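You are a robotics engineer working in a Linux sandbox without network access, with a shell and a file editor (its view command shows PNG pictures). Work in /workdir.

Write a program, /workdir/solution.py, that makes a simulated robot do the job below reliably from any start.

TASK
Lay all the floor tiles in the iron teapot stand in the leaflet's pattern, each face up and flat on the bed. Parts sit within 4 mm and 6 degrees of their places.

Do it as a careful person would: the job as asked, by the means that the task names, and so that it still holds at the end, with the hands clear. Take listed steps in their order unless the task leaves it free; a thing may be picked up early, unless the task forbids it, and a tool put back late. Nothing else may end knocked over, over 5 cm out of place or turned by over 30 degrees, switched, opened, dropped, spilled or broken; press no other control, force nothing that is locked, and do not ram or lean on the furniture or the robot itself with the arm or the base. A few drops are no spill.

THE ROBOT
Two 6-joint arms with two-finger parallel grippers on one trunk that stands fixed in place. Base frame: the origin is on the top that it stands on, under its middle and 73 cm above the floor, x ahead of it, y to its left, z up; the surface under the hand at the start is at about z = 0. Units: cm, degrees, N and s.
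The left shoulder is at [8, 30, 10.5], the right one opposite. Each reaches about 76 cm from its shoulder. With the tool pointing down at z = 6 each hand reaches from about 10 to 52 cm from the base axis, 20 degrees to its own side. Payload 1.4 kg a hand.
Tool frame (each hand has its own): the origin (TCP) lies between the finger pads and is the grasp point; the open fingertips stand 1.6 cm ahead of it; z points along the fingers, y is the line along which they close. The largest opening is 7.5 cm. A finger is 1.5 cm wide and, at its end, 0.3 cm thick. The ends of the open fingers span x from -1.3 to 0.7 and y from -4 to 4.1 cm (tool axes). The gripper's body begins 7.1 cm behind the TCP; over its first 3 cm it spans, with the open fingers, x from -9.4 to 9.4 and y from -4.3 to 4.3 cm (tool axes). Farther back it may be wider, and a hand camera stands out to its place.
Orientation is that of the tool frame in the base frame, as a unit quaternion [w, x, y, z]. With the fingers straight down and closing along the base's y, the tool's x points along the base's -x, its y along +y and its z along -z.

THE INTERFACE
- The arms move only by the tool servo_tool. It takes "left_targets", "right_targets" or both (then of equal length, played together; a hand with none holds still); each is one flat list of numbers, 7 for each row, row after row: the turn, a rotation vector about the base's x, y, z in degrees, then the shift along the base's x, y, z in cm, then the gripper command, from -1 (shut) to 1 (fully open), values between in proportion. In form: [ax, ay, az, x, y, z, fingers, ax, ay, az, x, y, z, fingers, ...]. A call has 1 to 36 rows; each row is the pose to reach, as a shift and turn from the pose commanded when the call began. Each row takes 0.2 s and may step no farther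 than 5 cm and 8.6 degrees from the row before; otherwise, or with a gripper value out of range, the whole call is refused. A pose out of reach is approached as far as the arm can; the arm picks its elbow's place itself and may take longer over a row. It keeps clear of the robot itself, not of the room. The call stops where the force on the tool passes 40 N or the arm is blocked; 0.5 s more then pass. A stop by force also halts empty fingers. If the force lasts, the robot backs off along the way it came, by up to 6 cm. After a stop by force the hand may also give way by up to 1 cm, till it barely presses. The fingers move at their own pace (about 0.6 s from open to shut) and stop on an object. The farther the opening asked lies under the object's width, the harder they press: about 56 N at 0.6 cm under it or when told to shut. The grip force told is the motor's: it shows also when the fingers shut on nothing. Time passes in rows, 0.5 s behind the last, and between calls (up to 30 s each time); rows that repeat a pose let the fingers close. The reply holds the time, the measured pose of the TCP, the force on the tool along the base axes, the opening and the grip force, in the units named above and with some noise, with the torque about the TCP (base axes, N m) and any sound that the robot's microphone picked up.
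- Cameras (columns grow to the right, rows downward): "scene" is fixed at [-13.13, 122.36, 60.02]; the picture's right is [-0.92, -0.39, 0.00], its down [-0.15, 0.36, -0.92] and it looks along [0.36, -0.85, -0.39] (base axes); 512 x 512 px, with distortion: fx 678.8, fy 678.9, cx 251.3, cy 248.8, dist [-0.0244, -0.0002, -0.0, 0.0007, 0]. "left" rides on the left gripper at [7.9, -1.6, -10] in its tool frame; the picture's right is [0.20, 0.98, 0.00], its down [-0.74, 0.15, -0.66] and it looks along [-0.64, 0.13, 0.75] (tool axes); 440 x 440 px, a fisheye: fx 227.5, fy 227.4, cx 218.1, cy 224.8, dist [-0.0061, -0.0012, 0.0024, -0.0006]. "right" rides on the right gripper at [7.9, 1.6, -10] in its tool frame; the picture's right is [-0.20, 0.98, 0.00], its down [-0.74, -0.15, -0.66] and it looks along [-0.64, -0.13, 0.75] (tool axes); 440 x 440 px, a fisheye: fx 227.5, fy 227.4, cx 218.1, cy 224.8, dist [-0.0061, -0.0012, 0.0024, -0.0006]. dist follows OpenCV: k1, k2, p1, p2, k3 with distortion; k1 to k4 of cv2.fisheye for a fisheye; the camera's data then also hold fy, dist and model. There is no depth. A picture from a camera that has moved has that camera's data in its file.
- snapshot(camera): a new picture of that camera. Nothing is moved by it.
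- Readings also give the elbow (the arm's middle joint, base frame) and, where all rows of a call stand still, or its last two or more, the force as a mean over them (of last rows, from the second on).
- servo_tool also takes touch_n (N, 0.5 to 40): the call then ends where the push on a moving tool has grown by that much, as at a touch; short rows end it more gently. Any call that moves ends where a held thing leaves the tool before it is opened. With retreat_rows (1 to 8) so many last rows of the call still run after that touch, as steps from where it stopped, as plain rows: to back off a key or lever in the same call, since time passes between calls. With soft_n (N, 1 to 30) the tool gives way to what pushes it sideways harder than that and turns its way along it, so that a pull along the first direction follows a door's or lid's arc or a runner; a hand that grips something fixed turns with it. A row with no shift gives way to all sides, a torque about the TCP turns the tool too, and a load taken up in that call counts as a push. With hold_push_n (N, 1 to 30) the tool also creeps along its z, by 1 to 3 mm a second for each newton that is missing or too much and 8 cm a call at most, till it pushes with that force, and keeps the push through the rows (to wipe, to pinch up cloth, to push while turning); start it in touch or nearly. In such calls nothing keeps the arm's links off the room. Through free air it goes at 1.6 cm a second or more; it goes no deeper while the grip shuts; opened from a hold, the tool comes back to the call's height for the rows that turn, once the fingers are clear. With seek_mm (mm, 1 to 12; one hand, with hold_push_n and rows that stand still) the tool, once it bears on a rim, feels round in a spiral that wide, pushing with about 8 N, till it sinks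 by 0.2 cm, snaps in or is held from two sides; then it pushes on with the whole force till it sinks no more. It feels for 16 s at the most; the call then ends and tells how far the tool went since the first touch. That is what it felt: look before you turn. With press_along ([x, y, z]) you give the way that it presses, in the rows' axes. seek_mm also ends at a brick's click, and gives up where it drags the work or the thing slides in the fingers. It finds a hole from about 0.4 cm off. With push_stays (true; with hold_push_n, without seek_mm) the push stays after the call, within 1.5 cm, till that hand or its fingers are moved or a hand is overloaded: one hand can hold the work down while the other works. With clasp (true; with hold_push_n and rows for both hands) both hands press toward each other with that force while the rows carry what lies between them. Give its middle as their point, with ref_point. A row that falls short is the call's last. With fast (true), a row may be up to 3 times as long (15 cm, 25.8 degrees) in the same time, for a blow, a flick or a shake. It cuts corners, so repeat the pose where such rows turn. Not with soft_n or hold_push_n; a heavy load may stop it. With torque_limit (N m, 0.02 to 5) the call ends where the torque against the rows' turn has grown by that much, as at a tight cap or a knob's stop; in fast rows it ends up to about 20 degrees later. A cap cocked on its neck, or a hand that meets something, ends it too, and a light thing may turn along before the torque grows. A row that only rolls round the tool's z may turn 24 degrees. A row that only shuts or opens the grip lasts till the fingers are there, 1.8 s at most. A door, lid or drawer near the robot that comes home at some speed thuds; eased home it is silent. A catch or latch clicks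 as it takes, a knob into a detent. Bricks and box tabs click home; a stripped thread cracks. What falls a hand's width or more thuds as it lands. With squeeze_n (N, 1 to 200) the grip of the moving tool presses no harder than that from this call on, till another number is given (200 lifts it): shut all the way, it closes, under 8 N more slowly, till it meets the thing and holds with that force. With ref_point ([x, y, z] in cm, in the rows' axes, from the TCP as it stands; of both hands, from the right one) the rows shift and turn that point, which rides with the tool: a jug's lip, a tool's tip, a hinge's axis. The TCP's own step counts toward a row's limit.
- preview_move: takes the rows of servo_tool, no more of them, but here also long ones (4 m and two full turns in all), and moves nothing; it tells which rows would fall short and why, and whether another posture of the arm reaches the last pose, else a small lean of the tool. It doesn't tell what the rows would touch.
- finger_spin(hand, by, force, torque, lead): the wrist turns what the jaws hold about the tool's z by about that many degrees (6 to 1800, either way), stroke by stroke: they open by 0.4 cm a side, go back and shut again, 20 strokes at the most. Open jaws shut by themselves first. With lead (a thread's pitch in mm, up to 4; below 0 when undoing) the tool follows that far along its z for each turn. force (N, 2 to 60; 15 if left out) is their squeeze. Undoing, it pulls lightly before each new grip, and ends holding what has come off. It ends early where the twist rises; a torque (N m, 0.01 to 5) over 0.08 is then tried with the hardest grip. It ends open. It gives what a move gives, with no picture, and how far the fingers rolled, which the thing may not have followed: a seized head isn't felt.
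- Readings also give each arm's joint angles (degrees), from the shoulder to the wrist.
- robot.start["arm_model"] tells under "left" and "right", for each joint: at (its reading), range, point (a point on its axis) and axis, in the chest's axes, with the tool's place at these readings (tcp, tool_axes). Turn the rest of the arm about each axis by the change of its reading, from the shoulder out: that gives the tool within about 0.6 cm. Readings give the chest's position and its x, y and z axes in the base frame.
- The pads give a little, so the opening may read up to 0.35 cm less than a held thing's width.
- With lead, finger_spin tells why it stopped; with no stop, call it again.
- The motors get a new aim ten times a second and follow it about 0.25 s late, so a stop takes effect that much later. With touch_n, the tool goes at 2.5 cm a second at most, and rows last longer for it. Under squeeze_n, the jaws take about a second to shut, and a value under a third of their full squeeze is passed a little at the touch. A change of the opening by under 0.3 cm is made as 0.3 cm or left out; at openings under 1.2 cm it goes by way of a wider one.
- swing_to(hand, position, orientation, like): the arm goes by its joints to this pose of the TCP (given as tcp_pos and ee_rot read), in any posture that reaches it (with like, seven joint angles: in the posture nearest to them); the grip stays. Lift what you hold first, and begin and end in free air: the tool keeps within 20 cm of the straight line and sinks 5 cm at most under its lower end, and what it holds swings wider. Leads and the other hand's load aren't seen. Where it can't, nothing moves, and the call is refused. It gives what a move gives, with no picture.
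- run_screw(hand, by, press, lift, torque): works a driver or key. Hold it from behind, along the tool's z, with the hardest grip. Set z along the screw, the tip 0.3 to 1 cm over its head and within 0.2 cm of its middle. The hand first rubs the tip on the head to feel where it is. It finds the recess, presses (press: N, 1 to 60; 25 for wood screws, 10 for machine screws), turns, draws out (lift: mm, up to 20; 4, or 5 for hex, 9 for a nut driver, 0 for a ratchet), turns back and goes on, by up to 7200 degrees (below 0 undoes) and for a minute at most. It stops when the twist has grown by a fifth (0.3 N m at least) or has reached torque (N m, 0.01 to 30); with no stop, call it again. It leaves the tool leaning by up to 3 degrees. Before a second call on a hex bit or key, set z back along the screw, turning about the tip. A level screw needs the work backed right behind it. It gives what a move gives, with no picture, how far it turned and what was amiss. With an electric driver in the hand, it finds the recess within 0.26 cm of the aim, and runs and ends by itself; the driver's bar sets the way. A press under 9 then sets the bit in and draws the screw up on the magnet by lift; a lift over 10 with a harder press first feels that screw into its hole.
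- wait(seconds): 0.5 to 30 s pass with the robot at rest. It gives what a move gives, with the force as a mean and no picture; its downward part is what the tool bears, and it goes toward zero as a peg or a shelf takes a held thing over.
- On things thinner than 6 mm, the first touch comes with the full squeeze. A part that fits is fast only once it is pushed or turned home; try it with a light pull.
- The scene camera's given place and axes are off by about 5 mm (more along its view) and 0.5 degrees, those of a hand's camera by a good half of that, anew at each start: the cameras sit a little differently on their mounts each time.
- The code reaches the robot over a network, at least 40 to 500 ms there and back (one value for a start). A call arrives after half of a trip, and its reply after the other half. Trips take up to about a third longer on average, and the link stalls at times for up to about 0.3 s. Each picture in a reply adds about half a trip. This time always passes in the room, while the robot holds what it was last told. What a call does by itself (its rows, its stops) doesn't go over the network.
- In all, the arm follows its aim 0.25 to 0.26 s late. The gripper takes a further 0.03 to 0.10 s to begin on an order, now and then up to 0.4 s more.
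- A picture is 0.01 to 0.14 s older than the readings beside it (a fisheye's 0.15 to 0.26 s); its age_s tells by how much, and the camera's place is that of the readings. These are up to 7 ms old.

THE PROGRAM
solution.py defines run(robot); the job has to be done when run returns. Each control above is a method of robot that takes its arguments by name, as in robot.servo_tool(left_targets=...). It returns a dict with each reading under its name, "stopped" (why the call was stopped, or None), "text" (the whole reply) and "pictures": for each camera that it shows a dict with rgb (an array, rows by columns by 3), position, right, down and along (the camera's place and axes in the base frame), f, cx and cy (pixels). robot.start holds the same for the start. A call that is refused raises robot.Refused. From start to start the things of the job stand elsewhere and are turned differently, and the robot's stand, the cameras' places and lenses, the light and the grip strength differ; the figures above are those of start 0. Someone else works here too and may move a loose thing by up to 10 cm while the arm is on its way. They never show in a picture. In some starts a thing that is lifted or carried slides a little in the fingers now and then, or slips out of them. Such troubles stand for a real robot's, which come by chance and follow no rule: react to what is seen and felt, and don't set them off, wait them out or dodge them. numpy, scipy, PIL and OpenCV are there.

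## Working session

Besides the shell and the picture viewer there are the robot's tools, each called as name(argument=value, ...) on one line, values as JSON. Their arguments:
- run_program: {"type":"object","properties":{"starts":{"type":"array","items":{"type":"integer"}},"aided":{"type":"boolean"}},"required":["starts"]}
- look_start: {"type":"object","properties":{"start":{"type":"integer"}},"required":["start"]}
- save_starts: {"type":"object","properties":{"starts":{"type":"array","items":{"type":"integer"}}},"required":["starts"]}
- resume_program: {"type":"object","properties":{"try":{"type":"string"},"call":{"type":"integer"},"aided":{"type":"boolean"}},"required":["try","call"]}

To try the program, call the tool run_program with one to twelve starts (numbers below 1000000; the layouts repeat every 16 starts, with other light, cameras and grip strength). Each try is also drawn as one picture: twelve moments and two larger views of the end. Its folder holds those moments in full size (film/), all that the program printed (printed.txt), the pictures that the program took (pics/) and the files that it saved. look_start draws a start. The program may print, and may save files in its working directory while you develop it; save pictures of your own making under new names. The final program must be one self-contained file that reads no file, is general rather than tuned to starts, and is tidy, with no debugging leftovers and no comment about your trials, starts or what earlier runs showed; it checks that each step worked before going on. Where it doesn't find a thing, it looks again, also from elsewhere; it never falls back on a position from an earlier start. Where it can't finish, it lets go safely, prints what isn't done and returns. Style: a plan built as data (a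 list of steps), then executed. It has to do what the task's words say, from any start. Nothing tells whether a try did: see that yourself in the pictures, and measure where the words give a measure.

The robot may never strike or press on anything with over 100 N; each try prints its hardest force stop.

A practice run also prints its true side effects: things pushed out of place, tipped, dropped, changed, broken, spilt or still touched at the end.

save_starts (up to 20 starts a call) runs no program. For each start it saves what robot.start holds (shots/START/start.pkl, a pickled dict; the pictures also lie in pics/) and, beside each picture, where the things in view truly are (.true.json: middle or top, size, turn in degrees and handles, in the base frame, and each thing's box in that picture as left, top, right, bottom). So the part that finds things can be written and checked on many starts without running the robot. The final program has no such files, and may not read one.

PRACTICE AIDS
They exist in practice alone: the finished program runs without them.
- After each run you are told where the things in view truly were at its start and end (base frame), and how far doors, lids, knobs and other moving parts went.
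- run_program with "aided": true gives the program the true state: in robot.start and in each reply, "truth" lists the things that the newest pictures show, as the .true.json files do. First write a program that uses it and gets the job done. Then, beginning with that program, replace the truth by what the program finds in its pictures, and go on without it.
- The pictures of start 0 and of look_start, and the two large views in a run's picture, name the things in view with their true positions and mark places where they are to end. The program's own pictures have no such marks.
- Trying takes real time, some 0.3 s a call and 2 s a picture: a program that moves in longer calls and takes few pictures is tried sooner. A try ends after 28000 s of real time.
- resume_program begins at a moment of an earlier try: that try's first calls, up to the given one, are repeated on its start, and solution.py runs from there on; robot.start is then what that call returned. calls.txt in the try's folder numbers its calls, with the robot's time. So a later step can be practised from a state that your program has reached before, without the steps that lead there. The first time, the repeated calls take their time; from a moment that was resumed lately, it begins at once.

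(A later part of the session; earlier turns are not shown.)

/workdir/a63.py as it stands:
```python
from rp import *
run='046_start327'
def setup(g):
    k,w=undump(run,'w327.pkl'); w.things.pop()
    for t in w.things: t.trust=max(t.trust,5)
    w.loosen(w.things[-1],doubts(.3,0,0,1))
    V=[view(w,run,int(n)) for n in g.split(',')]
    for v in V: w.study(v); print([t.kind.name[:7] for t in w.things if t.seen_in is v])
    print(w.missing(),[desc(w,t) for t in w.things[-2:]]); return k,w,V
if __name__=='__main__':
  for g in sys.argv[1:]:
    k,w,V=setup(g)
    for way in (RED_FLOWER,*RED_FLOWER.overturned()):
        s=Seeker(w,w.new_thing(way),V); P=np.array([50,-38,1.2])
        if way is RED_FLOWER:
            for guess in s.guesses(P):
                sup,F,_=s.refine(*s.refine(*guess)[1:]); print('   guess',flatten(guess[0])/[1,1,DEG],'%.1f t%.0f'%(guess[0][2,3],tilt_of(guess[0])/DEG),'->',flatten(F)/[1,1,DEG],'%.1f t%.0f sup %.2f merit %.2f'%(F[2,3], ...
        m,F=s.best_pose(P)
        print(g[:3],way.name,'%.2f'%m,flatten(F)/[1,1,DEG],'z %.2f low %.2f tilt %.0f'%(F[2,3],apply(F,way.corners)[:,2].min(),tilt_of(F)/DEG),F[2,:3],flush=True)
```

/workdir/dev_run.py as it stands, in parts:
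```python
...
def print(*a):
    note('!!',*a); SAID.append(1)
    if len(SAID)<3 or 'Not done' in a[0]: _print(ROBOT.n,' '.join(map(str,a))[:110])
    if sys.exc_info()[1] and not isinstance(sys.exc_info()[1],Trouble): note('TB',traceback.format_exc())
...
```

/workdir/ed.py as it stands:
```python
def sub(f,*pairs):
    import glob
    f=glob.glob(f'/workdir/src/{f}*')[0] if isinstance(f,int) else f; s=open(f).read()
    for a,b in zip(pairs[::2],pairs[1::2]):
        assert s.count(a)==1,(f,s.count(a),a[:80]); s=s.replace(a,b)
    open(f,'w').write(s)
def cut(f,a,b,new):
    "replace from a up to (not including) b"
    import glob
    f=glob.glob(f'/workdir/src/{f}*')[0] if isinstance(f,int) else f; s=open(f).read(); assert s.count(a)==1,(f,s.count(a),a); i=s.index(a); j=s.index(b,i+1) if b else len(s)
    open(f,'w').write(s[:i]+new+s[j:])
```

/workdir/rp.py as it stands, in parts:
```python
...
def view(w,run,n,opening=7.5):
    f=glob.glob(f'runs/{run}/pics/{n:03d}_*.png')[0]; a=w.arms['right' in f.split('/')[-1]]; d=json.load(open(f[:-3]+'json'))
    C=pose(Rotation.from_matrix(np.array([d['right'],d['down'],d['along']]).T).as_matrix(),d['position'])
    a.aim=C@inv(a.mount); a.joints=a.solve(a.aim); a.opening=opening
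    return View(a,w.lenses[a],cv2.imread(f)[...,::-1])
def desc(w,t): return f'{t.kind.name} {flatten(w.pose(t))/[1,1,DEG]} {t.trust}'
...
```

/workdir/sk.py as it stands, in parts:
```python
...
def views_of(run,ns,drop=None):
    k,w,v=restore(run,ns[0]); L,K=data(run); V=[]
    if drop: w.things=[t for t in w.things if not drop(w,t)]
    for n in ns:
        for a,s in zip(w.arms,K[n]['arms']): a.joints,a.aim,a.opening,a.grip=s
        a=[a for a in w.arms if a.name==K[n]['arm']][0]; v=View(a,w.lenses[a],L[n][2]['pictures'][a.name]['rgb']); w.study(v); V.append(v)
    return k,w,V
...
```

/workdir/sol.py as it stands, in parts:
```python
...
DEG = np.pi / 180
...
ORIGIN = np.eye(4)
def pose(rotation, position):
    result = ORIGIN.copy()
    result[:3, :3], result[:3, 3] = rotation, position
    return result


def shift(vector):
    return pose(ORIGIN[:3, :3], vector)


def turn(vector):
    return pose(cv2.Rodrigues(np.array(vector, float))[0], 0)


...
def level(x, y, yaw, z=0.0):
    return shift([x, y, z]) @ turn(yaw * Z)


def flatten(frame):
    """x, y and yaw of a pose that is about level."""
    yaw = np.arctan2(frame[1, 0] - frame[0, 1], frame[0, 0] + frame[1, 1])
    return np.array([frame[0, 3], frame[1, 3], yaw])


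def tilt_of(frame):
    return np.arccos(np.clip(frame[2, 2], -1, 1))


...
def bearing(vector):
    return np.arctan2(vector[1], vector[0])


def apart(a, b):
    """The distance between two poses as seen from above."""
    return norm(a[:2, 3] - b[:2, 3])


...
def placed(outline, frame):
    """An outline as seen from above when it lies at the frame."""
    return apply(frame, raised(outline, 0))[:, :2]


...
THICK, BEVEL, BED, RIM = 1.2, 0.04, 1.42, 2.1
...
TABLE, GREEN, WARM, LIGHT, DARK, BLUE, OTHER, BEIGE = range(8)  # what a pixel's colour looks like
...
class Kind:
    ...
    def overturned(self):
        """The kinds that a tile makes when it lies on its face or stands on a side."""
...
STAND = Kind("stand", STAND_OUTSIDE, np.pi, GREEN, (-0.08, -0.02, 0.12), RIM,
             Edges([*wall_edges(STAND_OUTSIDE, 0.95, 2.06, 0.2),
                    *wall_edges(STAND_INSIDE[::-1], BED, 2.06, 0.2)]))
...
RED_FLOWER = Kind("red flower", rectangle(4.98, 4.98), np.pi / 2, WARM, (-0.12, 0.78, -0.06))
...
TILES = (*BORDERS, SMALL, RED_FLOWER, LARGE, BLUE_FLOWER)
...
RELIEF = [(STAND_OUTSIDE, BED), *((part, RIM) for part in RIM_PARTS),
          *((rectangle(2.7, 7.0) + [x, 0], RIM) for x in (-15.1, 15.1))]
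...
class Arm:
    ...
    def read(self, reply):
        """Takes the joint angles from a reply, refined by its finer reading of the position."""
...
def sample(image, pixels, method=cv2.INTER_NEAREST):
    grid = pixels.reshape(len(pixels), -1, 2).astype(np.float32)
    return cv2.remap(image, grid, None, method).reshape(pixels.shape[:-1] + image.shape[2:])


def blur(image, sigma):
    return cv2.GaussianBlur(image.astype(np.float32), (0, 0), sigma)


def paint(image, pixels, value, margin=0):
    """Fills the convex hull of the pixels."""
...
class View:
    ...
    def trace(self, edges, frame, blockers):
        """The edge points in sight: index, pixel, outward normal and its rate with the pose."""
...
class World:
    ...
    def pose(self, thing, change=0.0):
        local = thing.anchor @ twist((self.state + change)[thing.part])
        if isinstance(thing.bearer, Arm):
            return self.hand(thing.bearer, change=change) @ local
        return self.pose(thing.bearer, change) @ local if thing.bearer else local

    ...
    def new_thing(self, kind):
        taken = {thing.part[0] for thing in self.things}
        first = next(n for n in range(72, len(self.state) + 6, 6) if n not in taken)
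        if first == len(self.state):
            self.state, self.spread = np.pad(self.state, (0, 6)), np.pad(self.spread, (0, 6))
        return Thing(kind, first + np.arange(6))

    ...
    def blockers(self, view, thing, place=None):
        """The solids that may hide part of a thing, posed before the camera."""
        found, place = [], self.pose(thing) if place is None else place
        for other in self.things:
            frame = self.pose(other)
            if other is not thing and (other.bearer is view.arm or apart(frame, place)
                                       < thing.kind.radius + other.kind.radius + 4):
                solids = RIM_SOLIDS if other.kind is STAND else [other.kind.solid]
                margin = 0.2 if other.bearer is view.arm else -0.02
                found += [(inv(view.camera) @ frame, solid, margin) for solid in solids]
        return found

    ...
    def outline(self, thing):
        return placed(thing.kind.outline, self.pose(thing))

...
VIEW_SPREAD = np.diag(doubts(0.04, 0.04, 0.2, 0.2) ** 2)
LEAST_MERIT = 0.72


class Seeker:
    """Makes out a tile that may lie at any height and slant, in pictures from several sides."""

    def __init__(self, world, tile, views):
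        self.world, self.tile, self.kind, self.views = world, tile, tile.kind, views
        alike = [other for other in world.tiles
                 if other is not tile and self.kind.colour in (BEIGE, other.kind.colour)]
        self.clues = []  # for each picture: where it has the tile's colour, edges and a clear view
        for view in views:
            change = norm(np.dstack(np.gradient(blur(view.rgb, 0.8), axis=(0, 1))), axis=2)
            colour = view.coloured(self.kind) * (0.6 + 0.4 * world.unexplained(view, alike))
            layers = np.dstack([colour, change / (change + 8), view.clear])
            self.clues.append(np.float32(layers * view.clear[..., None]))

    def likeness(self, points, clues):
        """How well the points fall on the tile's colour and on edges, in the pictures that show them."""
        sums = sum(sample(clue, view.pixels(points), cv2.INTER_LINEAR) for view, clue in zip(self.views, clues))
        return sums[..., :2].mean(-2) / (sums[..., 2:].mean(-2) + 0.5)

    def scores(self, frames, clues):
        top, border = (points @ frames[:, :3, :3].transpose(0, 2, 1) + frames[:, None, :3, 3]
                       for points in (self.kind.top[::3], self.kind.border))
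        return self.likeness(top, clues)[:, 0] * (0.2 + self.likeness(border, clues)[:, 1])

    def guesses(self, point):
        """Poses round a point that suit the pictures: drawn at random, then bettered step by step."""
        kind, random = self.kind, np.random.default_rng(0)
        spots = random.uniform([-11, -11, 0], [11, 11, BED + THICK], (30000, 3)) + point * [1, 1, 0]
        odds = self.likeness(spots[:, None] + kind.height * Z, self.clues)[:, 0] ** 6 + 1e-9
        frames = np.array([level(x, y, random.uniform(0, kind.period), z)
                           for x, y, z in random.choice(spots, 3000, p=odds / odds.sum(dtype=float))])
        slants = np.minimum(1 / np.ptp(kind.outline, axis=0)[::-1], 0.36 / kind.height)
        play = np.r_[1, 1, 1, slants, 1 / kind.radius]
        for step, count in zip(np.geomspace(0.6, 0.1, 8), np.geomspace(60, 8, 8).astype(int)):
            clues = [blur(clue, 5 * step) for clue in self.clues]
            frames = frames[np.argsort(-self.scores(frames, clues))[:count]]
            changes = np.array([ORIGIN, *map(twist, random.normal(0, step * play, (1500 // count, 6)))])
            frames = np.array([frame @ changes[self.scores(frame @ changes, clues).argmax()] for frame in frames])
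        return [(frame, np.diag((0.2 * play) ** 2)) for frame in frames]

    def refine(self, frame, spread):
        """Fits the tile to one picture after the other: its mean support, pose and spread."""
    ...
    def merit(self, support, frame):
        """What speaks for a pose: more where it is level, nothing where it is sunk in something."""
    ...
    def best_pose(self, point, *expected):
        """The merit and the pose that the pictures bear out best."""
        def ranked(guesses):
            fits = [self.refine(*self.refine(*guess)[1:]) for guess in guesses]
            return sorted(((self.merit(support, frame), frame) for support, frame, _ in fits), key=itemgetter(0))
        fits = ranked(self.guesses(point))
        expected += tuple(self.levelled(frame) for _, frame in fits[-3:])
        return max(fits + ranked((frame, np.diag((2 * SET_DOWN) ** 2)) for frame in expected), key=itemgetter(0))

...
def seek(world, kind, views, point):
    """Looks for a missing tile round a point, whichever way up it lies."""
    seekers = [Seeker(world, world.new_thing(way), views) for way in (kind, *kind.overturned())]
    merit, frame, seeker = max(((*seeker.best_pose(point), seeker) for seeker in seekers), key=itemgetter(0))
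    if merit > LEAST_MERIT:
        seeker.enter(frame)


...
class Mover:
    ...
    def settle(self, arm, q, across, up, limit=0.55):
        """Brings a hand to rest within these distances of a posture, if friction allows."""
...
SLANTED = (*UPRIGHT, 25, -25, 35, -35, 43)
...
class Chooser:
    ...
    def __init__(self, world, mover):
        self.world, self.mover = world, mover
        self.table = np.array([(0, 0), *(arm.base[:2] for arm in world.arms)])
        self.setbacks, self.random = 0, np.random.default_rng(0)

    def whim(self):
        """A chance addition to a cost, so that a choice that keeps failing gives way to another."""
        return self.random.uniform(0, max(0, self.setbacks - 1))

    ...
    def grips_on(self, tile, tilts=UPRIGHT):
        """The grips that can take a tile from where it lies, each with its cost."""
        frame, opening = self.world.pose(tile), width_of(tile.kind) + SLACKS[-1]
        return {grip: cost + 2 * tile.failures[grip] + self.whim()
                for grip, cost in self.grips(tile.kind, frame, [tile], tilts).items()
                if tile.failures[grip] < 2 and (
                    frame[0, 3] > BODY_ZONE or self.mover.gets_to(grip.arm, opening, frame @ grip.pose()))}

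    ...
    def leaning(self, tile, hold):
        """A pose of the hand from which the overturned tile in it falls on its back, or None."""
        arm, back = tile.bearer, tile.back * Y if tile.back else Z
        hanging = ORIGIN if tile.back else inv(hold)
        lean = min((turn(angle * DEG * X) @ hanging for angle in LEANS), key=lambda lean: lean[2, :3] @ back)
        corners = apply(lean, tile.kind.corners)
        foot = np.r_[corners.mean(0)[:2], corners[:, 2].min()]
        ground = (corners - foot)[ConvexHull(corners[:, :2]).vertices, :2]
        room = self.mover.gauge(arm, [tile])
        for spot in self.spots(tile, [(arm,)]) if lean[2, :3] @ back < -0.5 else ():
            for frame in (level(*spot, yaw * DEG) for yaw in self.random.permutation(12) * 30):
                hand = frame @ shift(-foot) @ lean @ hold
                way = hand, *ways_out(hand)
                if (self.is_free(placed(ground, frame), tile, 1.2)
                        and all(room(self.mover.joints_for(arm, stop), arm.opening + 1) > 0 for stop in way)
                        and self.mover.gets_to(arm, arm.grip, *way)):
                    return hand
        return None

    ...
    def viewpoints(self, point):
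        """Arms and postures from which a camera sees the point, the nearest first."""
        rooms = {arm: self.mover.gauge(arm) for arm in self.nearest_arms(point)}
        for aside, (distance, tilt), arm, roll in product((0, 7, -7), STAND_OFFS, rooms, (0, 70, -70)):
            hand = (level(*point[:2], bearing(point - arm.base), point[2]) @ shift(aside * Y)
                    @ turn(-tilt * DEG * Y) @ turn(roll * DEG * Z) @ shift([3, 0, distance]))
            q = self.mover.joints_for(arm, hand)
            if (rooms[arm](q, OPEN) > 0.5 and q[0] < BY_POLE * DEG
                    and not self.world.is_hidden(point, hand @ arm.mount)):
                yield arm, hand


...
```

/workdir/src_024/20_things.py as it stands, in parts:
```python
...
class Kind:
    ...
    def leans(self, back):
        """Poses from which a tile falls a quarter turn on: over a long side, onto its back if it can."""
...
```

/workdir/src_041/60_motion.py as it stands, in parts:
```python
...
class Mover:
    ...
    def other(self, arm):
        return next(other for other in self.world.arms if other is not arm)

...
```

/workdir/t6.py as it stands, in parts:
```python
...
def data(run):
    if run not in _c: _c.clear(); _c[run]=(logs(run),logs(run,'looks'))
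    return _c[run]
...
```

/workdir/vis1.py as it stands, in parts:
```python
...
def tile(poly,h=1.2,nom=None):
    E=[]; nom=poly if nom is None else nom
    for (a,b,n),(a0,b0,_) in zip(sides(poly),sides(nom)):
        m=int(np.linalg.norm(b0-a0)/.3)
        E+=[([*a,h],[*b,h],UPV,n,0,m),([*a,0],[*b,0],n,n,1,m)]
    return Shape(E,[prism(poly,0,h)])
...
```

```bash
cd /workdir && python3 - <<'E'
from ed import *
sub(50,"margin = 0.2 if other.bearer is view.arm else -0.02","margin = 0.2 if other.bearer is view.arm or thing.kind is STAND else -0.02")
E
cat build.sh; cat src/*.py > sol.py
cat > a68.py <<'E'
from a63 import *
import time
def ground(s,point):
    world=s.world
    tops=[(placed(o,world.pose(world.stand)),top) for o,top in RELIEF]
    tops+=[(world.outline(t),world.pose(t)[2,3]+t.kind.height) for t in world.tiles if t is not s.tile]
    H=np.zeros((600,600),np.float32)
    for o,top in sorted(tops,key=itemgetter(1)): paint(H,(o-point[:2])*10+300,float(top))
    return lambda P: sample(H,(P[...,:2]-point[:2])*10+300)
def lift(s,h):
    under=s.kind.top*[1,1,0]
    def f(frames):
        P=under@frames[:,:3,:3].transpose(0,2,1)+frames[:,None,:3,3]
        frames=frames.copy(); frames[:,2,3]+=(h(P)-P[...,2]).max(1); return frames
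    return f
def rest(s,h):
    kind=s.kind; mid=np.r_[kind.outline.mean(0),0]; under=kind.top*[1,1,0]-mid
    slants=np.minimum(1/np.ptp(kind.outline,axis=0)[::-1],0.36/kind.height)
    T=np.array([turn([*slants*n,0]) for n in product(np.linspace(-3,3,15),repeat=2)])
    rise=np.float32(T[:,2,:3]@under.T)
    def f(frames):
        L=np.array([level(*flatten(F@shift(mid))) for F in frames])
        P=under@L[:,:3,:3].transpose(0,2,1)+L[:,None,:3,3]
        z=(h(P)[:,None]-rise).max(2); b=z.argmin(1)
        L[:,2,3]=z.min(1); return L@T[b]@shift(-mid)
    return f
def guesses(self,point,random,settle):
        kind=self.kind
        spots = random.uniform([-11, -11, 0], [11, 11, BED + THICK], (30000, 3)) + point * [1, 1, 0]
        odds = self.likeness(spots[:, None] + kind.height * Z, self.clues)[:, 0] ** 6 + 1e-9
        frames = settle(np.array([level(x, y, random.uniform(0, kind.period), z)
                           for x, y, z in random.choice(spots, 3000, p=odds / odds.sum(dtype=float))]))
        slants = np.minimum(1 / np.ptp(kind.outline, axis=0)[::-1], 0.36 / kind.height)
        play = np.r_[1, 1, 1, slants, 1 / kind.radius]
        for step, count in zip(np.geomspace(0.6, 0.1, 8), np.geomspace(60, 8, 8).astype(int)):
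            clues = [blur(clue, 5 * step) for clue in self.clues]
            frames = frames[np.argsort(-self.scores(frames, clues))[:count]]
            changes = np.array([ORIGIN, *map(twist, random.normal(0, step * play, (1500 // count, 6)))])
            tries=[settle(frame@changes) for frame in frames]
            frames = np.array([t[self.scores(t, clues).argmax()] for t in tries])
        return [(frame, np.diag((0.2 * play) ** 2)) for frame in frames]
if __name__=='__main__':
  for g in sys.argv[1:]:
    k,w,V=setup(g); s=Seeker(w,w.new_thing(RED_FLOWER),V); P=np.array([50,-38,1.2]); h=ground(s,P)
    for name,f in [('free',lambda F:F),('lift',lift(s,h)),('rest',rest(s,h))]:
        for seed in range(4):
            t=time.time(); out=[]
            for guess in guesses(s,P,np.random.default_rng(seed),f):
                sup,F,_=s.refine(*s.refine(*guess)[1:]); out.append((s.merit(sup,F),sup,F,guess[0]))
            m,sup,F,G=max(out,key=itemgetter(0,1))
            print(g[:3],name,seed,'m %.2f sup %.2f'%(m,sup),flatten(F)/[1,1,DEG],'z %.2f t%.0f'%(F[2,3],tilt_of(F)/DEG),'from',flatten(G)/[1,1,DEG],'z %.2f t%.0f'%(G[2,3],tilt_of(G)/DEG),sum(o[0]>.72 for o in out),'%.1fs'%(time.time()-t),flush=True)
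E
(python3 a68.py 333,336,339,342,345 > o1.txt 2>&1 &  python3 a68.py 483,486,489,492,495 > o2.txt 2>&1; wait); cat o1.txt o2.txt
```

```text
#!/bin/bash
# ./build.sh [dev files...]: sol.py = program only; solution.py = program + dev files
cd /workdir; cat src/*.py > sol.py; cat sol.py "$@" > solution.py; python -m py_compile solution.py
['stand', 'large t', 'long bo', 'long bo', 'small t', 'large t', 'small t', 'short b']
['long bo', 'large t', 'large t', 'large t', 'small t']
['stand', 'long bo', 'small t', 'large t', 'large t', 'small t', 'short b']
['stand', 'long bo', 'long bo', 'small t', 'large t', 'small t', 'short b']
['long bo', 'large t', 'large t', 'small t']
Counter({Kind(name='red flower', outline=array([[-2.49, -2.49],
       [ 2.49, -2.49],
       [ 2.49,  2.49],
       [-2.49,  2.49]]), period=1.5707963267948966, colour=2, tone=(-0.12, 0.78, -0.06), height=1.2, edges=<sol.Edges object at 0x7f9d72e2f530>, roof=(1, 1, 1), proper=...): 1}) ['small triangle [  37.59  -43.04 -103.51] 10', 'short border [ 54.72 -40.73  95.35] 8']
333 free 0 m 0.00 sup 0.69 [ 51.63 -39.88  99.44] z -1.03 t32 from [ 51.46 -39.76  95.03] z -1.47 t35 0 3.5s
333 free 1 m 0.00 sup 0.71 [ 51.65 -39.88   9.5 ] z -1.06 t32 from [ 51.51 -39.77  10.54] z -1.24 t33 0 3.4s
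333 free 2 m 0.00 sup 0.71 [ 51.36 -39.91   8.46] z -0.94 t35 from [ 51.26 -39.81   8.31] z -1.24 t39 0 3.3s
333 free 3 m 0.00 sup 0.72 [ 51.71 -39.87   9.75] z -1.08 t31 from [ 51.47 -39.75   9.71] z -1.36 t33 0 3.6s
333 lift 0 m 1.00 sup 1.00 [ 52.59 -38.9   17.81] z 0.89 t18 from [ 52.54 -38.86  18.34] z 0.90 t19 8 3.2s
333 lift 1 m 1.00 sup 1.00 [ 52.59 -38.9   17.81] z 0.89 t19 from [ 52.48 -38.92  17.26] z 0.93 t16 8 3.0s
333 lift 2 m 1.00 sup 1.00 [ 52.59 -38.9   17.81] z 0.89 t18 from [ 52.54 -38.93  16.69] z 0.92 t19 4 3.3s
333 lift 3 m 1.00 sup 1.00 [ 52.59 -38.9   17.81] z 0.89 t19 from [ 52.56 -38.95  17.93] z 0.90 t20 3 3.4s
333 rest 0 m 1.00 sup 1.00 [ 52.59 -38.9   17.81] z 0.89 t19 from [ 52.59 -38.89  17.56] z 0.88 t20 8 4.7s
333 rest 1 m 1.00 sup 1.00 [ 52.59 -38.9   17.8 ] z 0.89 t19 from [ 52.57 -38.9   17.41] z 0.88 t20 8 4.2s
333 rest 2 m 1.00 sup 1.00 [ 52.59 -38.9   17.81] z 0.89 t18 from [ 52.59 -38.9   17.26] z 0.88 t20 8 4.6s
333 rest 3 m 1.00 sup 1.00 [ 52.59 -38.9   17.81] z 0.89 t18 from [ 52.58 -38.9   17.19] z 0.88 t20 8 4.6s
['stand', 'large t', 'long bo', 'long bo', 'small t', 'large t', 'small t', 'short b']
['long bo', 'large t', 'large t', 'large t', 'small t']
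['stand', 'long bo', 'small t', 'large t', 'large t', 'small t', 'short b']
['stand', 'long bo', 'long bo', 'small t', 'large t', 'small t', 'short b']
['long bo', 'large t', 'large t', 'small t']
Counter({Kind(name='red flower', outline=array([[-2.49, -2.49],
       [ 2.49, -2.49],
       [ 2.49,  2.49],
       [-2.49,  2.49]]), period=1.5707963267948966, colour=2, tone=(-0.12, 0.78, -0.06), height=1.2, edges=<sol.Edges object at 0x7f7274957530>, roof=(1, 1, 1), proper=...): 1}) ['small triangle [  37.59  -43.04 -103.5 ] 10', 'short border [ 54.71 -40.71  95.36] 8']
483 free 0 m 0.00 sup 0.70 [ 52.31 -39.58  14.43] z -2.33 t28 from [ 52.17 -39.7   11.69] z -2.38 t32 0 3.5s
483 free 1 m 0.00 sup 0.69 [ 51.66 -39.89   9.47] z -1.07 t31 from [ 51.6  -39.82   8.74] z -1.48 t33 0 3.3s
483 free 2 m 0.00 sup 0.70 [ 51.65 -39.89   9.44] z -1.05 t31 from [ 51.51 -39.79   5.15] z -1.60 t35 0 3.4s
483 free 3 m 0.00 sup 0.71 [ 51.65 -39.89   9.39] z -1.06 t31 from [ 51.39 -39.71   6.33] z -1.42 t35 0 3.4s
483 lift 0 m 1.00 sup 1.00 [ 52.59 -38.91  17.6 ] z 0.88 t19 from [ 52.58 -38.92  17.58] z 0.87 t20 8 3.2s
483 lift 1 m 1.00 sup 1.00 [ 52.59 -38.91 107.61] z 0.88 t19 from [ 52.52 -38.89 107.84] z 0.86 t19 8 2.7s
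483 lift 2 m 1.00 sup 1.00 [ 52.59 -38.91  17.6 ] z 0.87 t19 from [ 52.55 -38.93  17.2 ] z 0.90 t20 3 3.3s
483 lift 3 m 1.00 sup 1.00 [ 52.59 -38.91  17.61] z 0.88 t19 from [ 52.52 -38.94  17.58] z 0.89 t19 1 3.5s
483 rest 0 m 1.00 sup 1.00 [ 52.59 -38.91 107.6 ] z 0.88 t19 from [ 52.57 -38.92 107.04] z 0.88 t20 8 4.8s
483 rest 1 m 1.00 sup 1.00 [ 52.59 -38.91 107.6 ] z 0.88 t19 from [ 52.58 -38.91 107.11] z 0.88 t20 8 4.4s
483 rest 2 m 1.00 sup 1.00 [ 52.59 -38.91  17.6 ] z 0.88 t19 from [ 52.58 -38.91  17.45] z 0.88 t20 8 4.6s
483 rest 3 m 1.00 sup 1.00 [ 52.59 -38.91  17.6 ] z 0.88 t19 from [ 52.57 -38.92  17.39] z 0.88 t20 8 4.7s
```

```bash
cd /workdir && cat sk.py; grep -l "best_pose" runs/*/trace.txt | while read f; do echo -n "$(dirname $f | cut -d/ -f2):$(grep -A1 ' search_near \[' $f | grep -c best_pose) "; done
```

```text
# seeker test: sk.py RUN:kind:n1,n2,..   (world restored before n1, views studied in order)
from t6 import *
import sol
def views_of(run,ns,drop=None):
    k,w,v=restore(run,ns[0]); L,K=data(run); V=[]
    if drop: w.things=[t for t in w.things if not drop(w,t)]
    for n in ns:
        for a,s in zip(w.arms,K[n]['arms']): a.joints,a.aim,a.opening,a.grip=s
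        a=[a for a in w.arms if a.name==K[n]['arm']][0]; v=View(a,w.lenses[a],L[n][2]['pictures'][a.name]['rgb']); w.study(v); V.append(v)
    return k,w,V
def pic(w,v,F,kind,r=55,s=2.4):
    im=cv2.resize(np.uint8(255*(v.rgb/255)**.75),None,fx=s,fy=s,interpolation=cv2.INTER_CUBIC); r=int(r*s*(1+(kind.radius>5)*.5+(kind.radius>8)*.9))
    for p in v.trace(kind.edges,inv(v.camera)@F,())[1]: cv2.circle(im,tuple(map(int,np.rint((p+.5)*s-.5))),1,(0,255,0),-1)
    c=(v.pixels(F[None,:3,3]+THICK*Z)[0]*s).clip(r,440*s-r).astype(int); return cv2.resize(im[c[1]-r:c[1]+r,c[0]-r:c[0]+r],(220,220),interpolation=cv2.INTER_AREA)
def seek(w,kind,V):
    s=Seeker(w,w.new_thing(kind),V); R=[]; f=s.refine
    def refine(views,*a):
        r=f(views,*a); R.append((len(views),r)); return r
    s.refine=refine; t0=time.time(); ok=s.best_pose() is not None; fin=sorted([r for n,r in R[-8:]],key=s.merit)[::-1]
    print(ok,f'{time.time()-t0:.0f}s {len(R)}',*[f'| {r[0]:.2f} {r[1][:3,3].round(1)} t{tilt_of(r[1])/DEG:.0f}' for r in fin[:7:3]])
    return fin[0][1] if fin else None
if __name__=='__main__':
    ims=[]
    for a in sys.argv[1:]:
        r,pre,ns=a.split(':'); kind=[q for q in TILES if q.name.startswith(pre)][0]
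        k,w,V=views_of(r.replace('/','_start'),eval(ns+','),lambda w,t:t.kind is kind is BLUE_FLOWER); F=seek(w,kind,V)
        if F is not None: ims+=[pic(w,v,F,kind) for v in (V*3)[:3]]
    sheet(ims,'v/a.png',6,1)
019_start64:5 019_start66:57 019_start69:5 019_start71:6 019_start72:92 019_start75:20 019_start77:45 019_start79:49 020_start80:0 020_start82:60 020_start83:0 020_start84:0 020_start85:1 020_start86:45 020_start87:0 020_start88:3 020_start89:0 020_start90:2 020_start92:0 021_start100:1 021_start101:1 021_start102:1 021_start103:1 021_start109:1 021_start111:1 021_start96:1 021_start99:1 022_start100:5 022_start101:3 022_start103:3 022_start111:2 022_start96:2 023_start111:1 024_start111:1 026_start101:3 026_start111:8 026_start96:5 027_start101:6 027_start111:4 027_start96:2 028_start114:1 028_start115:0 028_start116:0 028_start117:0 028_start118:0 028_start119:1 028_start120:0 028_start121:0 028_start122:1 028_start123:0 028_start125:0 028_start126:0 031_start128:0 031_start129:0 031_start130:0 031_start131:0 031_start132:0 031_start136:0 031_start140:0 031_start152:0 033_start134:0 033_start135:0 033_start137:0 033_start138:0 033_start139:0 033_start141:0 033_start142:0 033_start156:0 033_start163:0 033_start164:0 033_start210:2 034_start121:4 040_start226:1 040_start227:0 040_start228:0 040_start229:0 040_start230:0 040_start231:0 040_start232:1 040_start233:1 040_start234:0 040_start236:0 040_start237:0 041_start224:1 041_start235:1 041_start238:0 041_start239:2 041_start241:0 041_start242:0 041_start243:0 041_start244:0 041_start246:0 041_start249:0 041_start250:0 041_start252:0 044_start306:2 
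```

```bash
cd /workdir && cat > sk4.py <<'E'
from sk import *
from a68 import ground,lift,rest,guesses
for run in sys.argv[1:]:
    T=open(f'runs/{run}/trace.txt').read().split('\n'); c=0
    for i,l in enumerate(T):
        if ' search_near [' in l and 'best_pose' in T[i+1]:
            c+=1
            if c>3: break
            n,m=int(l.split()[0]),int(T[i+1].split()[0]); p=np.array(l.split('[')[1][:-1].split(),float); kind=[k for k in TILES if T[i+1].split('best_pose ')[1].startswith(k.name)][0]
            k,w,V=views_of(run,[j for j in data(run)[1] if n<j<=m]); w.things=[t for t in w.things if t.kind.proper is not kind or t.bearer or t.trust>4 or apart(w.pose(t),shift(p))>9]
            S=[Seeker(w,w.new_thing(way),V) for way in (kind,*kind.overturned())]
            for name,mk in [('free',lambda s,h:lambda F:F),('lift',lift),('rest',rest)]:
                out=[]
                for s in S:
                    s.guesses=lambda p,s=s: guesses(s,p,np.random.default_rng(0),mk(s,ground(s,p))); out.append(s.best_pose(p))
                b=int(np.argmax([o[0] for o in out])); F=out[b][1]
                print(run[1:3],run[9:],m,kind.name[:5],name,' '.join('%.2f'%o[0] for o in out),'>',b,*F[:3,3].round(1),'t%.0f'%(tilt_of(F)/DEG),flush=True)
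E
(timeout 570 python3 sk4.py 021_start{100,101,102,103,109,111,96,99} 028_start{114,119,122} 033_start210 044_start306 > o1.txt 2>&1 &  timeout 570 python3 sk4.py 040_start{226,232,233} 041_start{224,235,239} 034_start121 027_start{101,111} > o2.txt 2>&1; wait); cat o1.txt o2.txt
```

```text
21 100 175 red f free 0.40 0.08 1.05 > 2 33.3 13.1 -0.1 t5
21 100 175 red f lift 0.44 0.08 1.04 > 2 33.2 13.3 -0.1 t7
21 100 175 red f rest 0.37 0.08 1.02 > 2 33.5 12.7 -0.1 t0
21 101 135 blue  free 0.27 0.07 1.06 > 2 28.5 2.4 0.0 t0
21 101 135 blue  lift 0.26 0.07 1.06 > 2 28.5 2.4 0.0 t0
21 101 135 blue  rest 0.26 0.07 1.06 > 2 28.5 2.4 0.0 t0
21 102 246 red f free 0.34 0.09 1.03 > 2 39.2 -40.3 -0.0 t2
21 102 246 red f lift 0.32 0.10 1.03 > 2 39.3 -40.3 -0.1 t1
21 102 246 red f rest 0.30 0.04 1.02 > 2 39.3 -40.3 -0.1 t1
21 103 134 red f free 0.31 0.16 1.06 > 2 26.4 -5.2 0.0 t0
21 103 134 red f lift 0.30 0.15 1.06 > 2 26.4 -5.2 0.0 t0
21 103 134 red f rest 0.29 0.16 1.06 > 2 26.4 -5.3 0.0 t1
21 109 184 red f free 0.27 0.08 1.05 > 2 18.6 -1.7 -0.0 t0
21 109 184 red f lift 0.29 0.09 1.05 > 2 18.7 -1.7 -0.0 t0
21 109 184 red f rest 0.27 0.09 1.05 > 2 18.7 -1.7 -0.0 t0
21 111 134 blue  free 0.41 0.02 1.05 > 2 34.7 42.5 -0.1 t0
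21 111 134 blue  lift 0.40 0.03 1.05 > 2 34.7 42.5 -0.1 t0
21 111 134 blue  rest 0.30 0.02 1.05 > 2 34.7 42.5 -0.1 t0
Traceback (most recent call last):
  File "/workdir/sk4.py", line 10, in <module>
    k,w,V=views_of(run,[j for j in data(run)[1] if n<j<=m]); w.things=[t for t in w.things if t.kind.proper is not kind or t.bearer or t.trust>4 or apart(w.pose(t),shift(p))>9]
                                   ~~~~^^^^^
  File "/workdir/t6.py", line 7, in data
    if run not in _c: _c.clear(); _c[run]=(logs(run),logs(run,'looks'))
                                           ~~~~^^^^^
  File "/workdir/lib0.py", line 13, in logs
    return pickle.loads(b''.join(open(f,'rb').read() for f in sorted(glob.glob(f'runs/{run}/{name}.*part')+glob.glob(f'runs/{run}/{name}.pkl'))))
           ~~~~~~~~~~~~^^^^^^^^^^^^^^^^^^^^^^^^^^^^^^^^^^^^^^^^^^^^^^^^^^^^^^^^^^^^^^^^^^^^^^^^^^^^^^^^^^^^^^^^^^^^^^^^^^^^^^^^^^^^^^^^^^^^^^^^^^
EOFError: Ran out of input
40 226 1278 large free 0.98 0.00 0.48 0.48 > 0 36.7 15.4 1.5 t1
40 226 1278 large lift 0.97 0.33 0.45 0.46 > 0 36.7 15.4 1.5 t1
40 226 1278 large rest 0.98 0.08 0.44 0.41 > 0 36.7 15.4 1.5 t1
40 232 219 long  free 0.82 0.09 0.35 > 0 14.4 -45.5 -0.0 t1
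40 232 219 long  lift 0.82 0.08 0.48 > 0 14.4 -45.5 -0.0 t1
40 232 219 long  rest 0.82 0.07 0.42 > 0 14.4 -45.5 -0.0 t2
40 233 792 red f free 0.00 0.00 0.54 > 2 33.0 -14.9 1.4 t0
40 233 792 red f lift 0.78 0.05 0.55 > 0 33.5 -15.7 3.0 t16
40 233 792 red f rest 0.50 0.05 0.52 > 2 29.9 -13.7 1.6 t0
41 224 672 large free 0.09 1.04 0.07 0.08 > 1 28.2 -33.9 -0.2 t4
41 224 672 large lift 0.13 1.04 0.09 0.16 > 1 28.2 -33.9 -0.2 t4
41 224 672 large rest 0.16 1.04 0.07 0.10 > 1 28.2 -33.9 -0.2 t3
41 235 601 large free 0.42 1.04 0.53 0.49 > 1 32.2 -36.7 -0.0 t3
41 235 601 large lift 0.26 1.03 0.52 0.51 > 1 32.2 -36.7 -0.0 t3
41 235 601 large rest 0.34 1.03 0.23 0.45 > 1 32.2 -36.7 -0.0 t3
41 239 177 long  free 0.68 0.07 1.06 > 2 37.7 5.8 1.4 t0
41 239 177 long  lift 0.79 0.11 1.06 > 2 37.7 5.8 1.4 t0
41 239 177 long  rest 0.76 0.06 1.06 > 2 37.7 5.8 1.4 t0
41 239 379 short free 0.00 1.06 0.00 > 1 31.4 -14.0 0.0 t2
41 239 379 short lift 0.59 1.06 0.54 > 1 31.4 -14.0 0.0 t3
41 239 379 short rest 0.00 1.06 0.49 > 1 31.4 -14.0 0.0 t2
34 121 724 blue  free 0.00 0.06 0.29 > 2 7.0 -13.1 0.0 t0
34 121 724 blue  lift 0.40 0.07 0.54 > 2 8.2 -12.8 0.0 t0
34 121 724 blue  rest 0.40 0.07 0.54 > 2 8.2 -12.7 0.0 t0
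34 121 833 blue  free 0.06 0.00 0.06 > 0 33.5 -47.1 0.3 t0
34 121 833 blue  lift 0.06 0.06 0.06 > 0 24.0 -45.5 0.0 t0
34 121 833 blue  rest 0.06 0.03 0.06 > 0 24.0 -45.5 0.0 t0
34 121 848 blue  free 0.06 0.06 0.06 > 0 43.2 -24.7 1.4 t0
34 121 848 blue  lift 0.06 0.06 0.06 > 2 41.3 -24.5 1.6 t6
34 121 848 blue  rest 0.06 0.06 0.07 > 2 39.2 -25.7 1.4 t0
```

```bash
cd /workdir && awk '$1>=760 && $1<=900' runs/040_start233/trace.txt | grep -v "settle\|travel\|glide\|follow\|swing" | cut -c1-170 | head -50; cat sh.py
```

```text
 765   sink ['[  8.13  13.63  -1.54   0.85 -42.13] lag [ 0.12  1.25  0.32 -1.02 -0.45  0.51]']
 771 confirm red flower [ 20.17 -10.54  13.21]
 774   confirm GONE
 774 !! lay the red flower at (-7.2, 0): a red flower doesn't lie where it was set down
 777   find_stand stand [ 36.33 -23.28 100.39]
 777 search_near [ 20.17 -10.54   1.2 ]
 792   best_pose red flower merit 0.00 [ 34.18 -15.54  78.1 ] z 1.81 tilt 18
 792   best_pose red flower on its face merit 0.00 [ 32.57 -14.54  95.46] z 0.50 tilt 29
 792   best_pose red flower on its edge merit 0.73 [ 33.94 -14.74 142.38] z -1.19 tilt 3
 792   enter red flower on its edge [ 33.94 -14.74 142.38] z -1.2 tilt 3 back 1 0.269 0.280
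 794 rescue red flower on its edge [ 33.94 -14.74 142.38]
 805   sink []
 809   unload []
 812   slide []
 815   nudge True [ 1.31  1.7  -0.  ]
 815 search_near [ 20.17 -10.54   1.2 ]
 835 take red flower [ 13.89 -40.39  41.24] right 270 -25
 848   sink []
 853   take [-0.06 -1.27 -0.   -7.21  0.94  0.03] open 4.96
 853 set_aside [ 25.26 -42.85  41.24]
 860   sink ['[ -9.73  14.29  -1.28   1.4  -14.51] lag [ 0.04  1.59  1.28 -1.52  0.87  0.11]']
 866   let_go 
 866 take red flower [ 25.39 -42.69 130.91] right 270 0
 877   take [-0.04  0.09 -0.   -0.1   0.67  0.37] open 4.96
 880   check_hold [0.14 0.19 3.04 0.38 1.39] slip [ 0.01 -0.   -0.    0.03  0.02 -0.05]
 887   check_hold [ 0.36 -0.15  1.82  0.93  0.11] slip [ 0.01  0.   -0.    0.09  0.05 -0.04]
 892   check_hold [ 0.31 -0.18  1.84  1.28  0.06] slip [ 0.01  0.   -0.    0.1   0.06 -0.07]
 892   hover goal [ 0.32 -0.08  1.2   0.    0.  ]
 895   sink ['[0.42 0.19 0.53 1.45 0.07] lag [ 0.    1.9   0.03 -0.17  0.02  0.03]']
 896   check_hold [0.43 0.17 0.54 1.42 0.07] slip [ 0.01  0.   -0.    0.11  0.07 -0.08]
import sys, glob, cv2, numpy as np
run = sys.argv[1]; ns = sys.argv[2].split(',')
cols = int(sys.argv[3]) if len(sys.argv) > 3 else 5
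ims = []
for n in ns:
    f = glob.glob(f'runs/{run}/pics/{int(n):03d}_*.png')[0]
    im = cv2.imread(f)[40:360, 50:390]
    im = (255*(im/255.)**0.7).astype(np.uint8).copy()
    cv2.putText(im, n, (3, 16), 0, .6, (255,255,255), 2); ims.append(im)
while len(ims) % cols: ims.append(0*ims[0])
cv2.imwrite('v/a.png', np.vstack([np.hstack(ims[i:i+cols]) for i in range(0, len(ims), cols)]))
```

```bash
cd /workdir && python3 - <<'E'
from ed import *
sub(55,'''LEAST_MERIT = 0.72
''','''LEAST_MERIT = 0.72
MAP_SCALE, MAP_MIDDLE = 10, 1200  # of the map of heights: pixels to the cm, and where the robot stands
CHANCE = np.random.default_rng(0)


def height_map(world, tiles):
    """How high the stand and these tiles rise over the table."""
    tops = [(placed(outline, world.pose(world.stand)), top) for outline, top in RELIEF]
    tops += [(world.outline(tile), world.pose(tile)[2, 3] + tile.kind.height) for tile in tiles]
    heights = np.zeros((2 * MAP_MIDDLE, 2 * MAP_MIDDLE), np.float32)
    for outline, top in sorted(tops, key=itemgetter(1)):
        paint(heights, MAP_SCALE * outline + MAP_MIDDLE, top)
    return heights


def apply_each(frames, points):
    return points @ frames[:, :3, :3].transpose(0, 2, 1) + frames[:, None, :3, 3]
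''',
'''        alike = [other for other in world.tiles
                 if other is not tile and self.kind.colour in (BEIGE, other.kind.colour)]
''','''        others = [other for other in world.tiles if other is not tile]
        alike = [other for other in others if self.kind.colour in (BEIGE, other.kind.colour)]
        slants = np.minimum(1 / np.ptp(self.kind.outline, axis=0)[::-1], 0.36 / self.kind.height)
        self.heights, self.play = height_map(world, others), np.r_[1, 1, 1, slants, 1 / self.kind.radius]
        self.leans = np.array([turn([*slants * n, 0]) for n in product(np.linspace(-3, 3, 15), repeat=2)])
''',
'''        top, border = (points @ frames[:, :3, :3].transpose(0, 2, 1) + frames[:, None, :3, 3]
                       for points in (self.kind.top[::3], self.kind.border))
''','''        top, border = apply_each(frames, self.kind.top[::3]), apply_each(frames, self.kind.border)
''',
'''ranked(self.guesses(point))''','''ranked(self.guesses(point) + self.guesses(point, self.dropped))''')
cut(55,'    def guesses(self, point):','    def refine(','''    def dropped(self, frames):
        """The poses in which the tile would come to rest from these: each leans so that its middle is lowest."""
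        middle = np.r_[self.kind.outline.mean(0), 0]
        under = self.kind.top * [1, 1, 0] - middle
        frames = np.array([level(*flatten(frame @ shift(middle))) for frame in frames])
        ground = sample(self.heights, MAP_SCALE * apply_each(frames, under)[..., :2] + MAP_MIDDLE)
        needed = (ground[:, None] - np.float32(self.leans[:, 2, :3] @ under.T)).max(2)
        frames[:, 2, 3] = needed.min(1)
        return frames @ self.leans[needed.argmin(1)] @ shift(-middle)

    def guesses(self, point, adjusted=np.array):
        """Poses round a point that suit the pictures: drawn at random, then bettered step by step."""
        spots = CHANCE.uniform([-11, -11, 0], [11, 11, BED + THICK], (30000, 3)) + point * [1, 1, 0]
        odds = self.likeness(spots[:, None] + self.kind.height * Z, self.clues)[:, 0] ** 6 + 1e-9
        frames = adjusted([level(x, y, CHANCE.uniform(0, self.kind.period), z)
                           for x, y, z in CHANCE.choice(spots, 3000, p=odds / odds.sum(dtype=float))])
        for step, count in zip(np.geomspace(0.6, 0.1, 8), np.geomspace(60, 8, 8).astype(int)):
            clues = [blur(clue, 5 * step) for clue in self.clues]
            frames = frames[np.argsort(-self.scores(frames, clues))[:count]]
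            changes = np.array([ORIGIN, *map(twist, CHANCE.normal(0, step * self.play, (1500 // count, 6)))])
            broods = [adjusted(frame @ changes) for frame in frames]
            frames = np.array([brood[self.scores(brood, clues).argmax()] for brood in broods])
        return [(frame, np.diag((0.2 * self.play) ** 2)) for frame in frames]

''')
sub(70,"self.setbacks, self.random = 0, np.random.default_rng(0)","self.setbacks = 0",
"return self.random.uniform(0,","return CHANCE.uniform(0,",
"self.random.permutation","CHANCE.permutation",
'''            hand = (level(*point[:2], bearing(point - arm.base), point[2]) @ shift(aside * Y)
''','''            heading = bearing(point - arm.base) + 3 * DEG * (self.whim() - self.whim())
            hand = (level(*point[:2], heading, point[2]) @ shift(aside * Y)
''')
E
grep -n "random" src/*.py dev_*.py; cat src/*.py > sol.py
cat > a69.py <<'E'
from a63 import *
import time
for g in sys.argv[1:]:
    k,w,V=setup(g); t=time.time(); n=len(w.things); seek(w,RED_FLOWER,V,np.array([50,-38,1.2])); T=w.things[-1]
    print(len(w.things)-n,desc(w,T),w.pose(T)[2,3],tilt_of(w.pose(T))/DEG,time.time()-t, [t.kind.name for t in w.fallen])
    c=k.choose; G=c.grips_on(T) or c.grips_on(T,SLANTED); print([(g.arm.name,g.degrees,g.tilt,round(v,1)) for g,v in G.items()])
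E
python3 a69.py 333,336,339,342,345 483,486,489,492,495 2>&1 | grep -v "^\['\|^  *\[\|Counter"
```

```text
src/40_vision.py:174:        random, mean, cloud = np.random.default_rng(0), np.zeros(6), spread
src/40_vision.py:177:            tries = random.multivariate_normal(mean, cloud, 800, method="cholesky")
src/55_fallen.py:7:CHANCE = np.random.default_rng(0)
src/55_fallen.py:61:        """Poses round a point that suit the pictures: drawn at random, then bettered step by step."""
dev_drop.py:2:_rng=np.random.default_rng(); DROP={'at':None,'done':set()}
dev_drop.py:5:    if slot not in DROP['done'] and _rng.random()<PDROP: DROP['done'].add(slot); DROP['at']=_rng.choice(['way','way','hover']); DROP['slot']=slot
dev_drop.py:28:        if _rng.random()<.5: _hover(s,t,*a)
dev_roll.py:2:_rng=np.random.default_rng(); DONE=set()
dev_roll.py:30:PLAN[1:]=[Step('tow',tow,(0,),3),*([O(LONG),P[0]] if _rng.random()<.5 else [P[0],O(LONG)]),P[1],O(SHORT),P[2],Step('tow',tow,(1,),3),*(O(TILES[i]) for i in 2+_rng.permutation(4))]
1 red flower [ 52.59 -38.9   17.81] 3 0.8928010927089574 18.498910609977255 29.91230797767639 ['red flower']
[('right', 0, 0, np.float64(-0.0)), ('right', 0, 12, np.float64(1.5)), ('right', 0, -12, np.float64(1.5)), ('right', 90, 0, np.float64(1.1)), ('right', 90, -12, np.float64(2.1)), ('right', 270, 0, np.float64(-0.0)), ('right', 270, 12, np.float64(1.5)), ('right', 270, -12, np.float64(1.5))]
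1 red flower [ 52.59 -38.91  17.6 ] 3 0.8759603119010215 18.52896613561316 27.178969621658325 ['red flower']
[('right', 0, 0, np.float64(-0.0)), ('right', 0, 12, np.float64(1.5)), ('right', 0, -12, np.float64(1.5)), ('right', 90, 0, np.float64(1.0)), ('right', 90, -12, np.float64(2.1)), ('right', 270, 0, np.float64(-0.0)), ('right', 270, 12, np.float64(1.5)), ('right', 270, -12, np.float64(1.5))]
```

```bash
cd /workdir && cat mkres2.py dev_gather.py dev_run.py; head -c 600 dev_state.py; echo; grep -n "snapshot" runs/046_start327/calls.txt | awk 'NR>=0' | wc -l; head -8 runs/046_start327/calls.txt | cut -c1-150; ls runs/046_start327/pics | grep png | sed -n 75,100p | tr '\n' ' '
```

```text
# dev_state.py: resume a clean run of start S with a fresh survey and a lost small triangle
import pickle,base64,zlib,sys
st=pickle.load(open(f'shots/{sys.argv[1]}/start.pkl','rb')); st['pictures'].pop('scene'); st.pop('truth',0)
b=base64.b64encode(zlib.compress(pickle.dumps(st))).decode()
open('dev_state.py','w').write(f'''
import base64,zlib
START0=pickle.loads(zlib.decompress(base64.b64decode("{b}")))
_init=Worker.__init__
def _resumed(k,robot):
    now=robot.start; robot.start=START0; robot.log[0]=('start',{{}},START0,None); _init(k,robot)
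    for a in k.world.arms: a.read(now); a.aim=a.hand(a.joints)
Worker.__init__=_resumed
_learn=World.learn
def _learned(w,views):
    _learn(w,views); w.lost_at[SMALL]=np.array([58,27,1.2])
World.learn=_learned
def _counted(k): k.world.counted=True; k.choose.note_table(); k.recover()
PLAN.insert(1,Step('counted',_counted))
''')
del PLAN[2:]
import traceback,sys
np.set_printoptions(precision=2,suppress=True,linewidth=200)
def six(T): return untwist(T)/[1,1,1,DEG,DEG,DEG]
TRACE=[]; SAID=[]
_print=print
def note(*a): TRACE.append(f'{ROBOT.n:4d} '+' '.join(str(x) for x in a))
def print(*a):
    note('!!',*a); SAID.append(1)
    if len(SAID)<3 or 'Not done' in a[0]: _print(ROBOT.n,' '.join(map(str,a))[:110])
    if sys.exc_info()[1] and not isinstance(sys.exc_info()[1],Trouble): note('TB',traceback.format_exc())
def _desc(w,t): return f'{t.kind.name} {flatten(w.pose(t))/[1,1,DEG]}'
def _err(w,t,F=None):
    S=inv(w.pose(w.stand))@(w.pose(t) if F is None else F); s=min([s for s in PATTERN if s.kind is t.kind.proper],key=lambda s:apart(s.pose,S))
    return np.r_[(S-s.aim)[:3,3],tilt_of(S)/DEG,wrap(flatten(inv(s.pose)@S)[2],t.kind.period)/DEG]
def _hook(cls,name,before=None,after=None):
    f=getattr(cls,name)
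    def g(s,*a,**k):
        if before: note(name,before(s,*a))
        r=f(s,*a,**k)
        if after: note('  '+name,after(s,r,*a))
        return r
    setattr(cls,name,g)
_hook(Worker,'take',lambda s,t,g:f'{_desc(s.world,t)} {g.arm.name} {g.degrees} {g.tilt}',lambda s,r,t,g:f'{six(g.pose()@inv(s.hand_for(t,np.eye(4))))} open {g.arm.opening}')
_hook(Worker,'push',lambda s,p:f'{_desc(s.world,p.thing)} {p.arm.name} tilt {tilt_of(p.start)/DEG:.0f} {p.stroke}')
_hook(Worker,'set_aside',lambda s,c:flatten(c.goal)/[1,1,DEG])
_hook(Worker,'confirm',lambda s,t:_desc(s.world,t),lambda s,r,t:_desc(s.world,t) if t in s.world.things else 'GONE')
_hook(Worker,'check_hold',None,lambda s,r,t:f'{_err(s.world,t)} slip {s.world.state[t.part]/[1,1,1,DEG,DEG,DEG]}')
_hook(Worker,'let_go',None,lambda s,r,t,b=None:f'{_err(s.world,t) if b else ""}')
_in=lambda s,q: _err(s.world,s.world.tile_in(q)) if s.world.tile_in(q) else None
_hook(Worker,'set_right',lambda s,q:f'{q.kind.name} {_in(s,q)}',lambda s,r,q:_in(s,q))
_hook(Worker,'nudge',None,lambda s,r,p:f'True {p.stroke}')
_hook(Worker,'drag',None,lambda s,r,p:f'True {p.stroke}')
_hook(Worker,'rescue',lambda s,t:_desc(s.world,t))
_hook(Worker,'search_near',lambda s,p:p)
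_hook(Seeker,'best_pose',None,lambda s,r,p,*a:f'{s.kind.name} merit {r[0]:.2f} {flatten(r[1])/[1,1,DEG]} z {r[1][2,3]:.2f} tilt {tilt_of(r[1])/DEG:.0f}'+' check'*len(a))
_hook(Seeker,'enter',None,lambda s,r,F:f'{_desc(s.world,s.tile)} z {F[2,3]:.1f} tilt {tilt_of(F)/DEG:.0f}'+(f' back {s.tile.back} {s.unlike_back(F,1):.3f} {s.unlike_back(F,-1):.3f}' if s.tile.back else ''))
_hook(Chooser,'leaning',None,lambda s,r,t,h:None if r is None else f'{r[:3,3]} q {s.mover.reach(t.bearer,r)/DEG}')
_hook(Chooser,'meeting',None,lambda s,r,t,h:f'{r[:3,3]} '+' '.join(str(s.mover.reach(a,r@h[a])//DEG) for a in h))
_hook(Worker,'hand_over',None,lambda s,r,t:t.bearer.opening)
def _held(m,a): return [f'{_err(m.world,t)} lag {(a.commanded()-a.joints)/DEG}' for t in m.world.tiles if t.bearer is a]
for _n in ('slide','sink','unload'): _hook(Mover,_n,None,lambda s,r,a,*b:_held(s,a))
_hook(Worker,'hover',None,lambda s,r,t,g,h:f'goal {_err(s.world,t,g())}')
_hook(Worker,'inspect',None,lambda s,r:' '.join('%.1f,%.1f,%.1f'%tuple(_in(s,q)[[0,1,4]]*[10,10,1]) for q in PATTERN))
_hook(World,'learn',None,lambda s,r,v:f'{len(s.things)} leaflet {s.leaflet is not None} '+'; '.join(_desc(s,t)+str(t.trust) for t in s.things))
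_run=run
def run(robot):
    global ROBOT
    ROBOT=Logged(robot)
    try: _run(ROBOT)
    finally:
        _print('real',round(time.time()-ROBOT.t0),'cpu',round(time.process_time())); open('trace.txt','w').write('\n'.join(TRACE)+'\n'); ROBOT.save()
_hook(Mover,'shove',lambda s,a,st:f'{_desc(s.world,s.world.stand)} {st} from {s.world.hand(a)[:3,3]}'); _hook(Worker,'find_stand',None,lambda s,r:_desc(s.world,s.world.stand))

import base64,zlib
START0=pickle.loads(zlib.decompress(base64.b64decode("eJysvQd4XOd5JkowseWoOZZkJ44tWbEaSZFgJ8DeSVDsYu8V7ARAEARBondgZjC9oXewgF2yLTlOJKtRJJXdvUnuZpNNjx2vbYlF2r3PfXb3Pnv/r/3/f2YGELX34vk9Pjhz5pwzQ82L9/ve9/u+it+N/I9vjMCf0vAozyMnC3Lz8rL3h1d5frcgu6ggvPlPR44YUTDj+QnpEx49ln2gYFfBvrxdebknZzy/bfL09IzpY5+fND19yrSxz0+cmD4xcwcdk529Kz9XvWjbOPWyCVPGPo//P0kdlD6Bf5nKh57OP3yyYNeB3Px92XD8xPSpY9W1puFRUxzHFOTmnziVzSedSKeZBAdP4MMO5h9Wt56/6/Th/QWHZjyfkT5V9u85mSeXmJA+ifYeyT2cU/D8npyDx7LhzUyAC0+amj4Rzzj2+YwMfMyE3ZnqHcLuDHl7x/bmnlavmTg9fSJ9ANPVjUyekj5l4o5H8w8fPJTwKWVmqLtVR01VJ584KX3iNDnK8TnRlSdM5k+JPy
589
1 2.6 s servo_tool
2 9.0 s servo_tool
3 15.4 s servo_tool
4 18.4 s servo_tool
5 24.8 s servo_tool
6 31.2 s servo_tool
7 35.2 s servo_tool
8 35.5 s snapshot
1148_right.png 1151_right.png 1156_left.png 1161_right.png 1164_right.png 1167_right.png 1170_right.png 1173_right.png 1176_right.png 1179_right.png 1182_right.png 1185_right.png 1188_right.png 1191_right.png 1194_right.png 1198_right.png 1201_right.png 1204_right.png 1207_right.png 1210_right.png 1213_right.png 1216_right.png 1219_right.png 1222_right.png 1225_right.png 122_right.png 
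```

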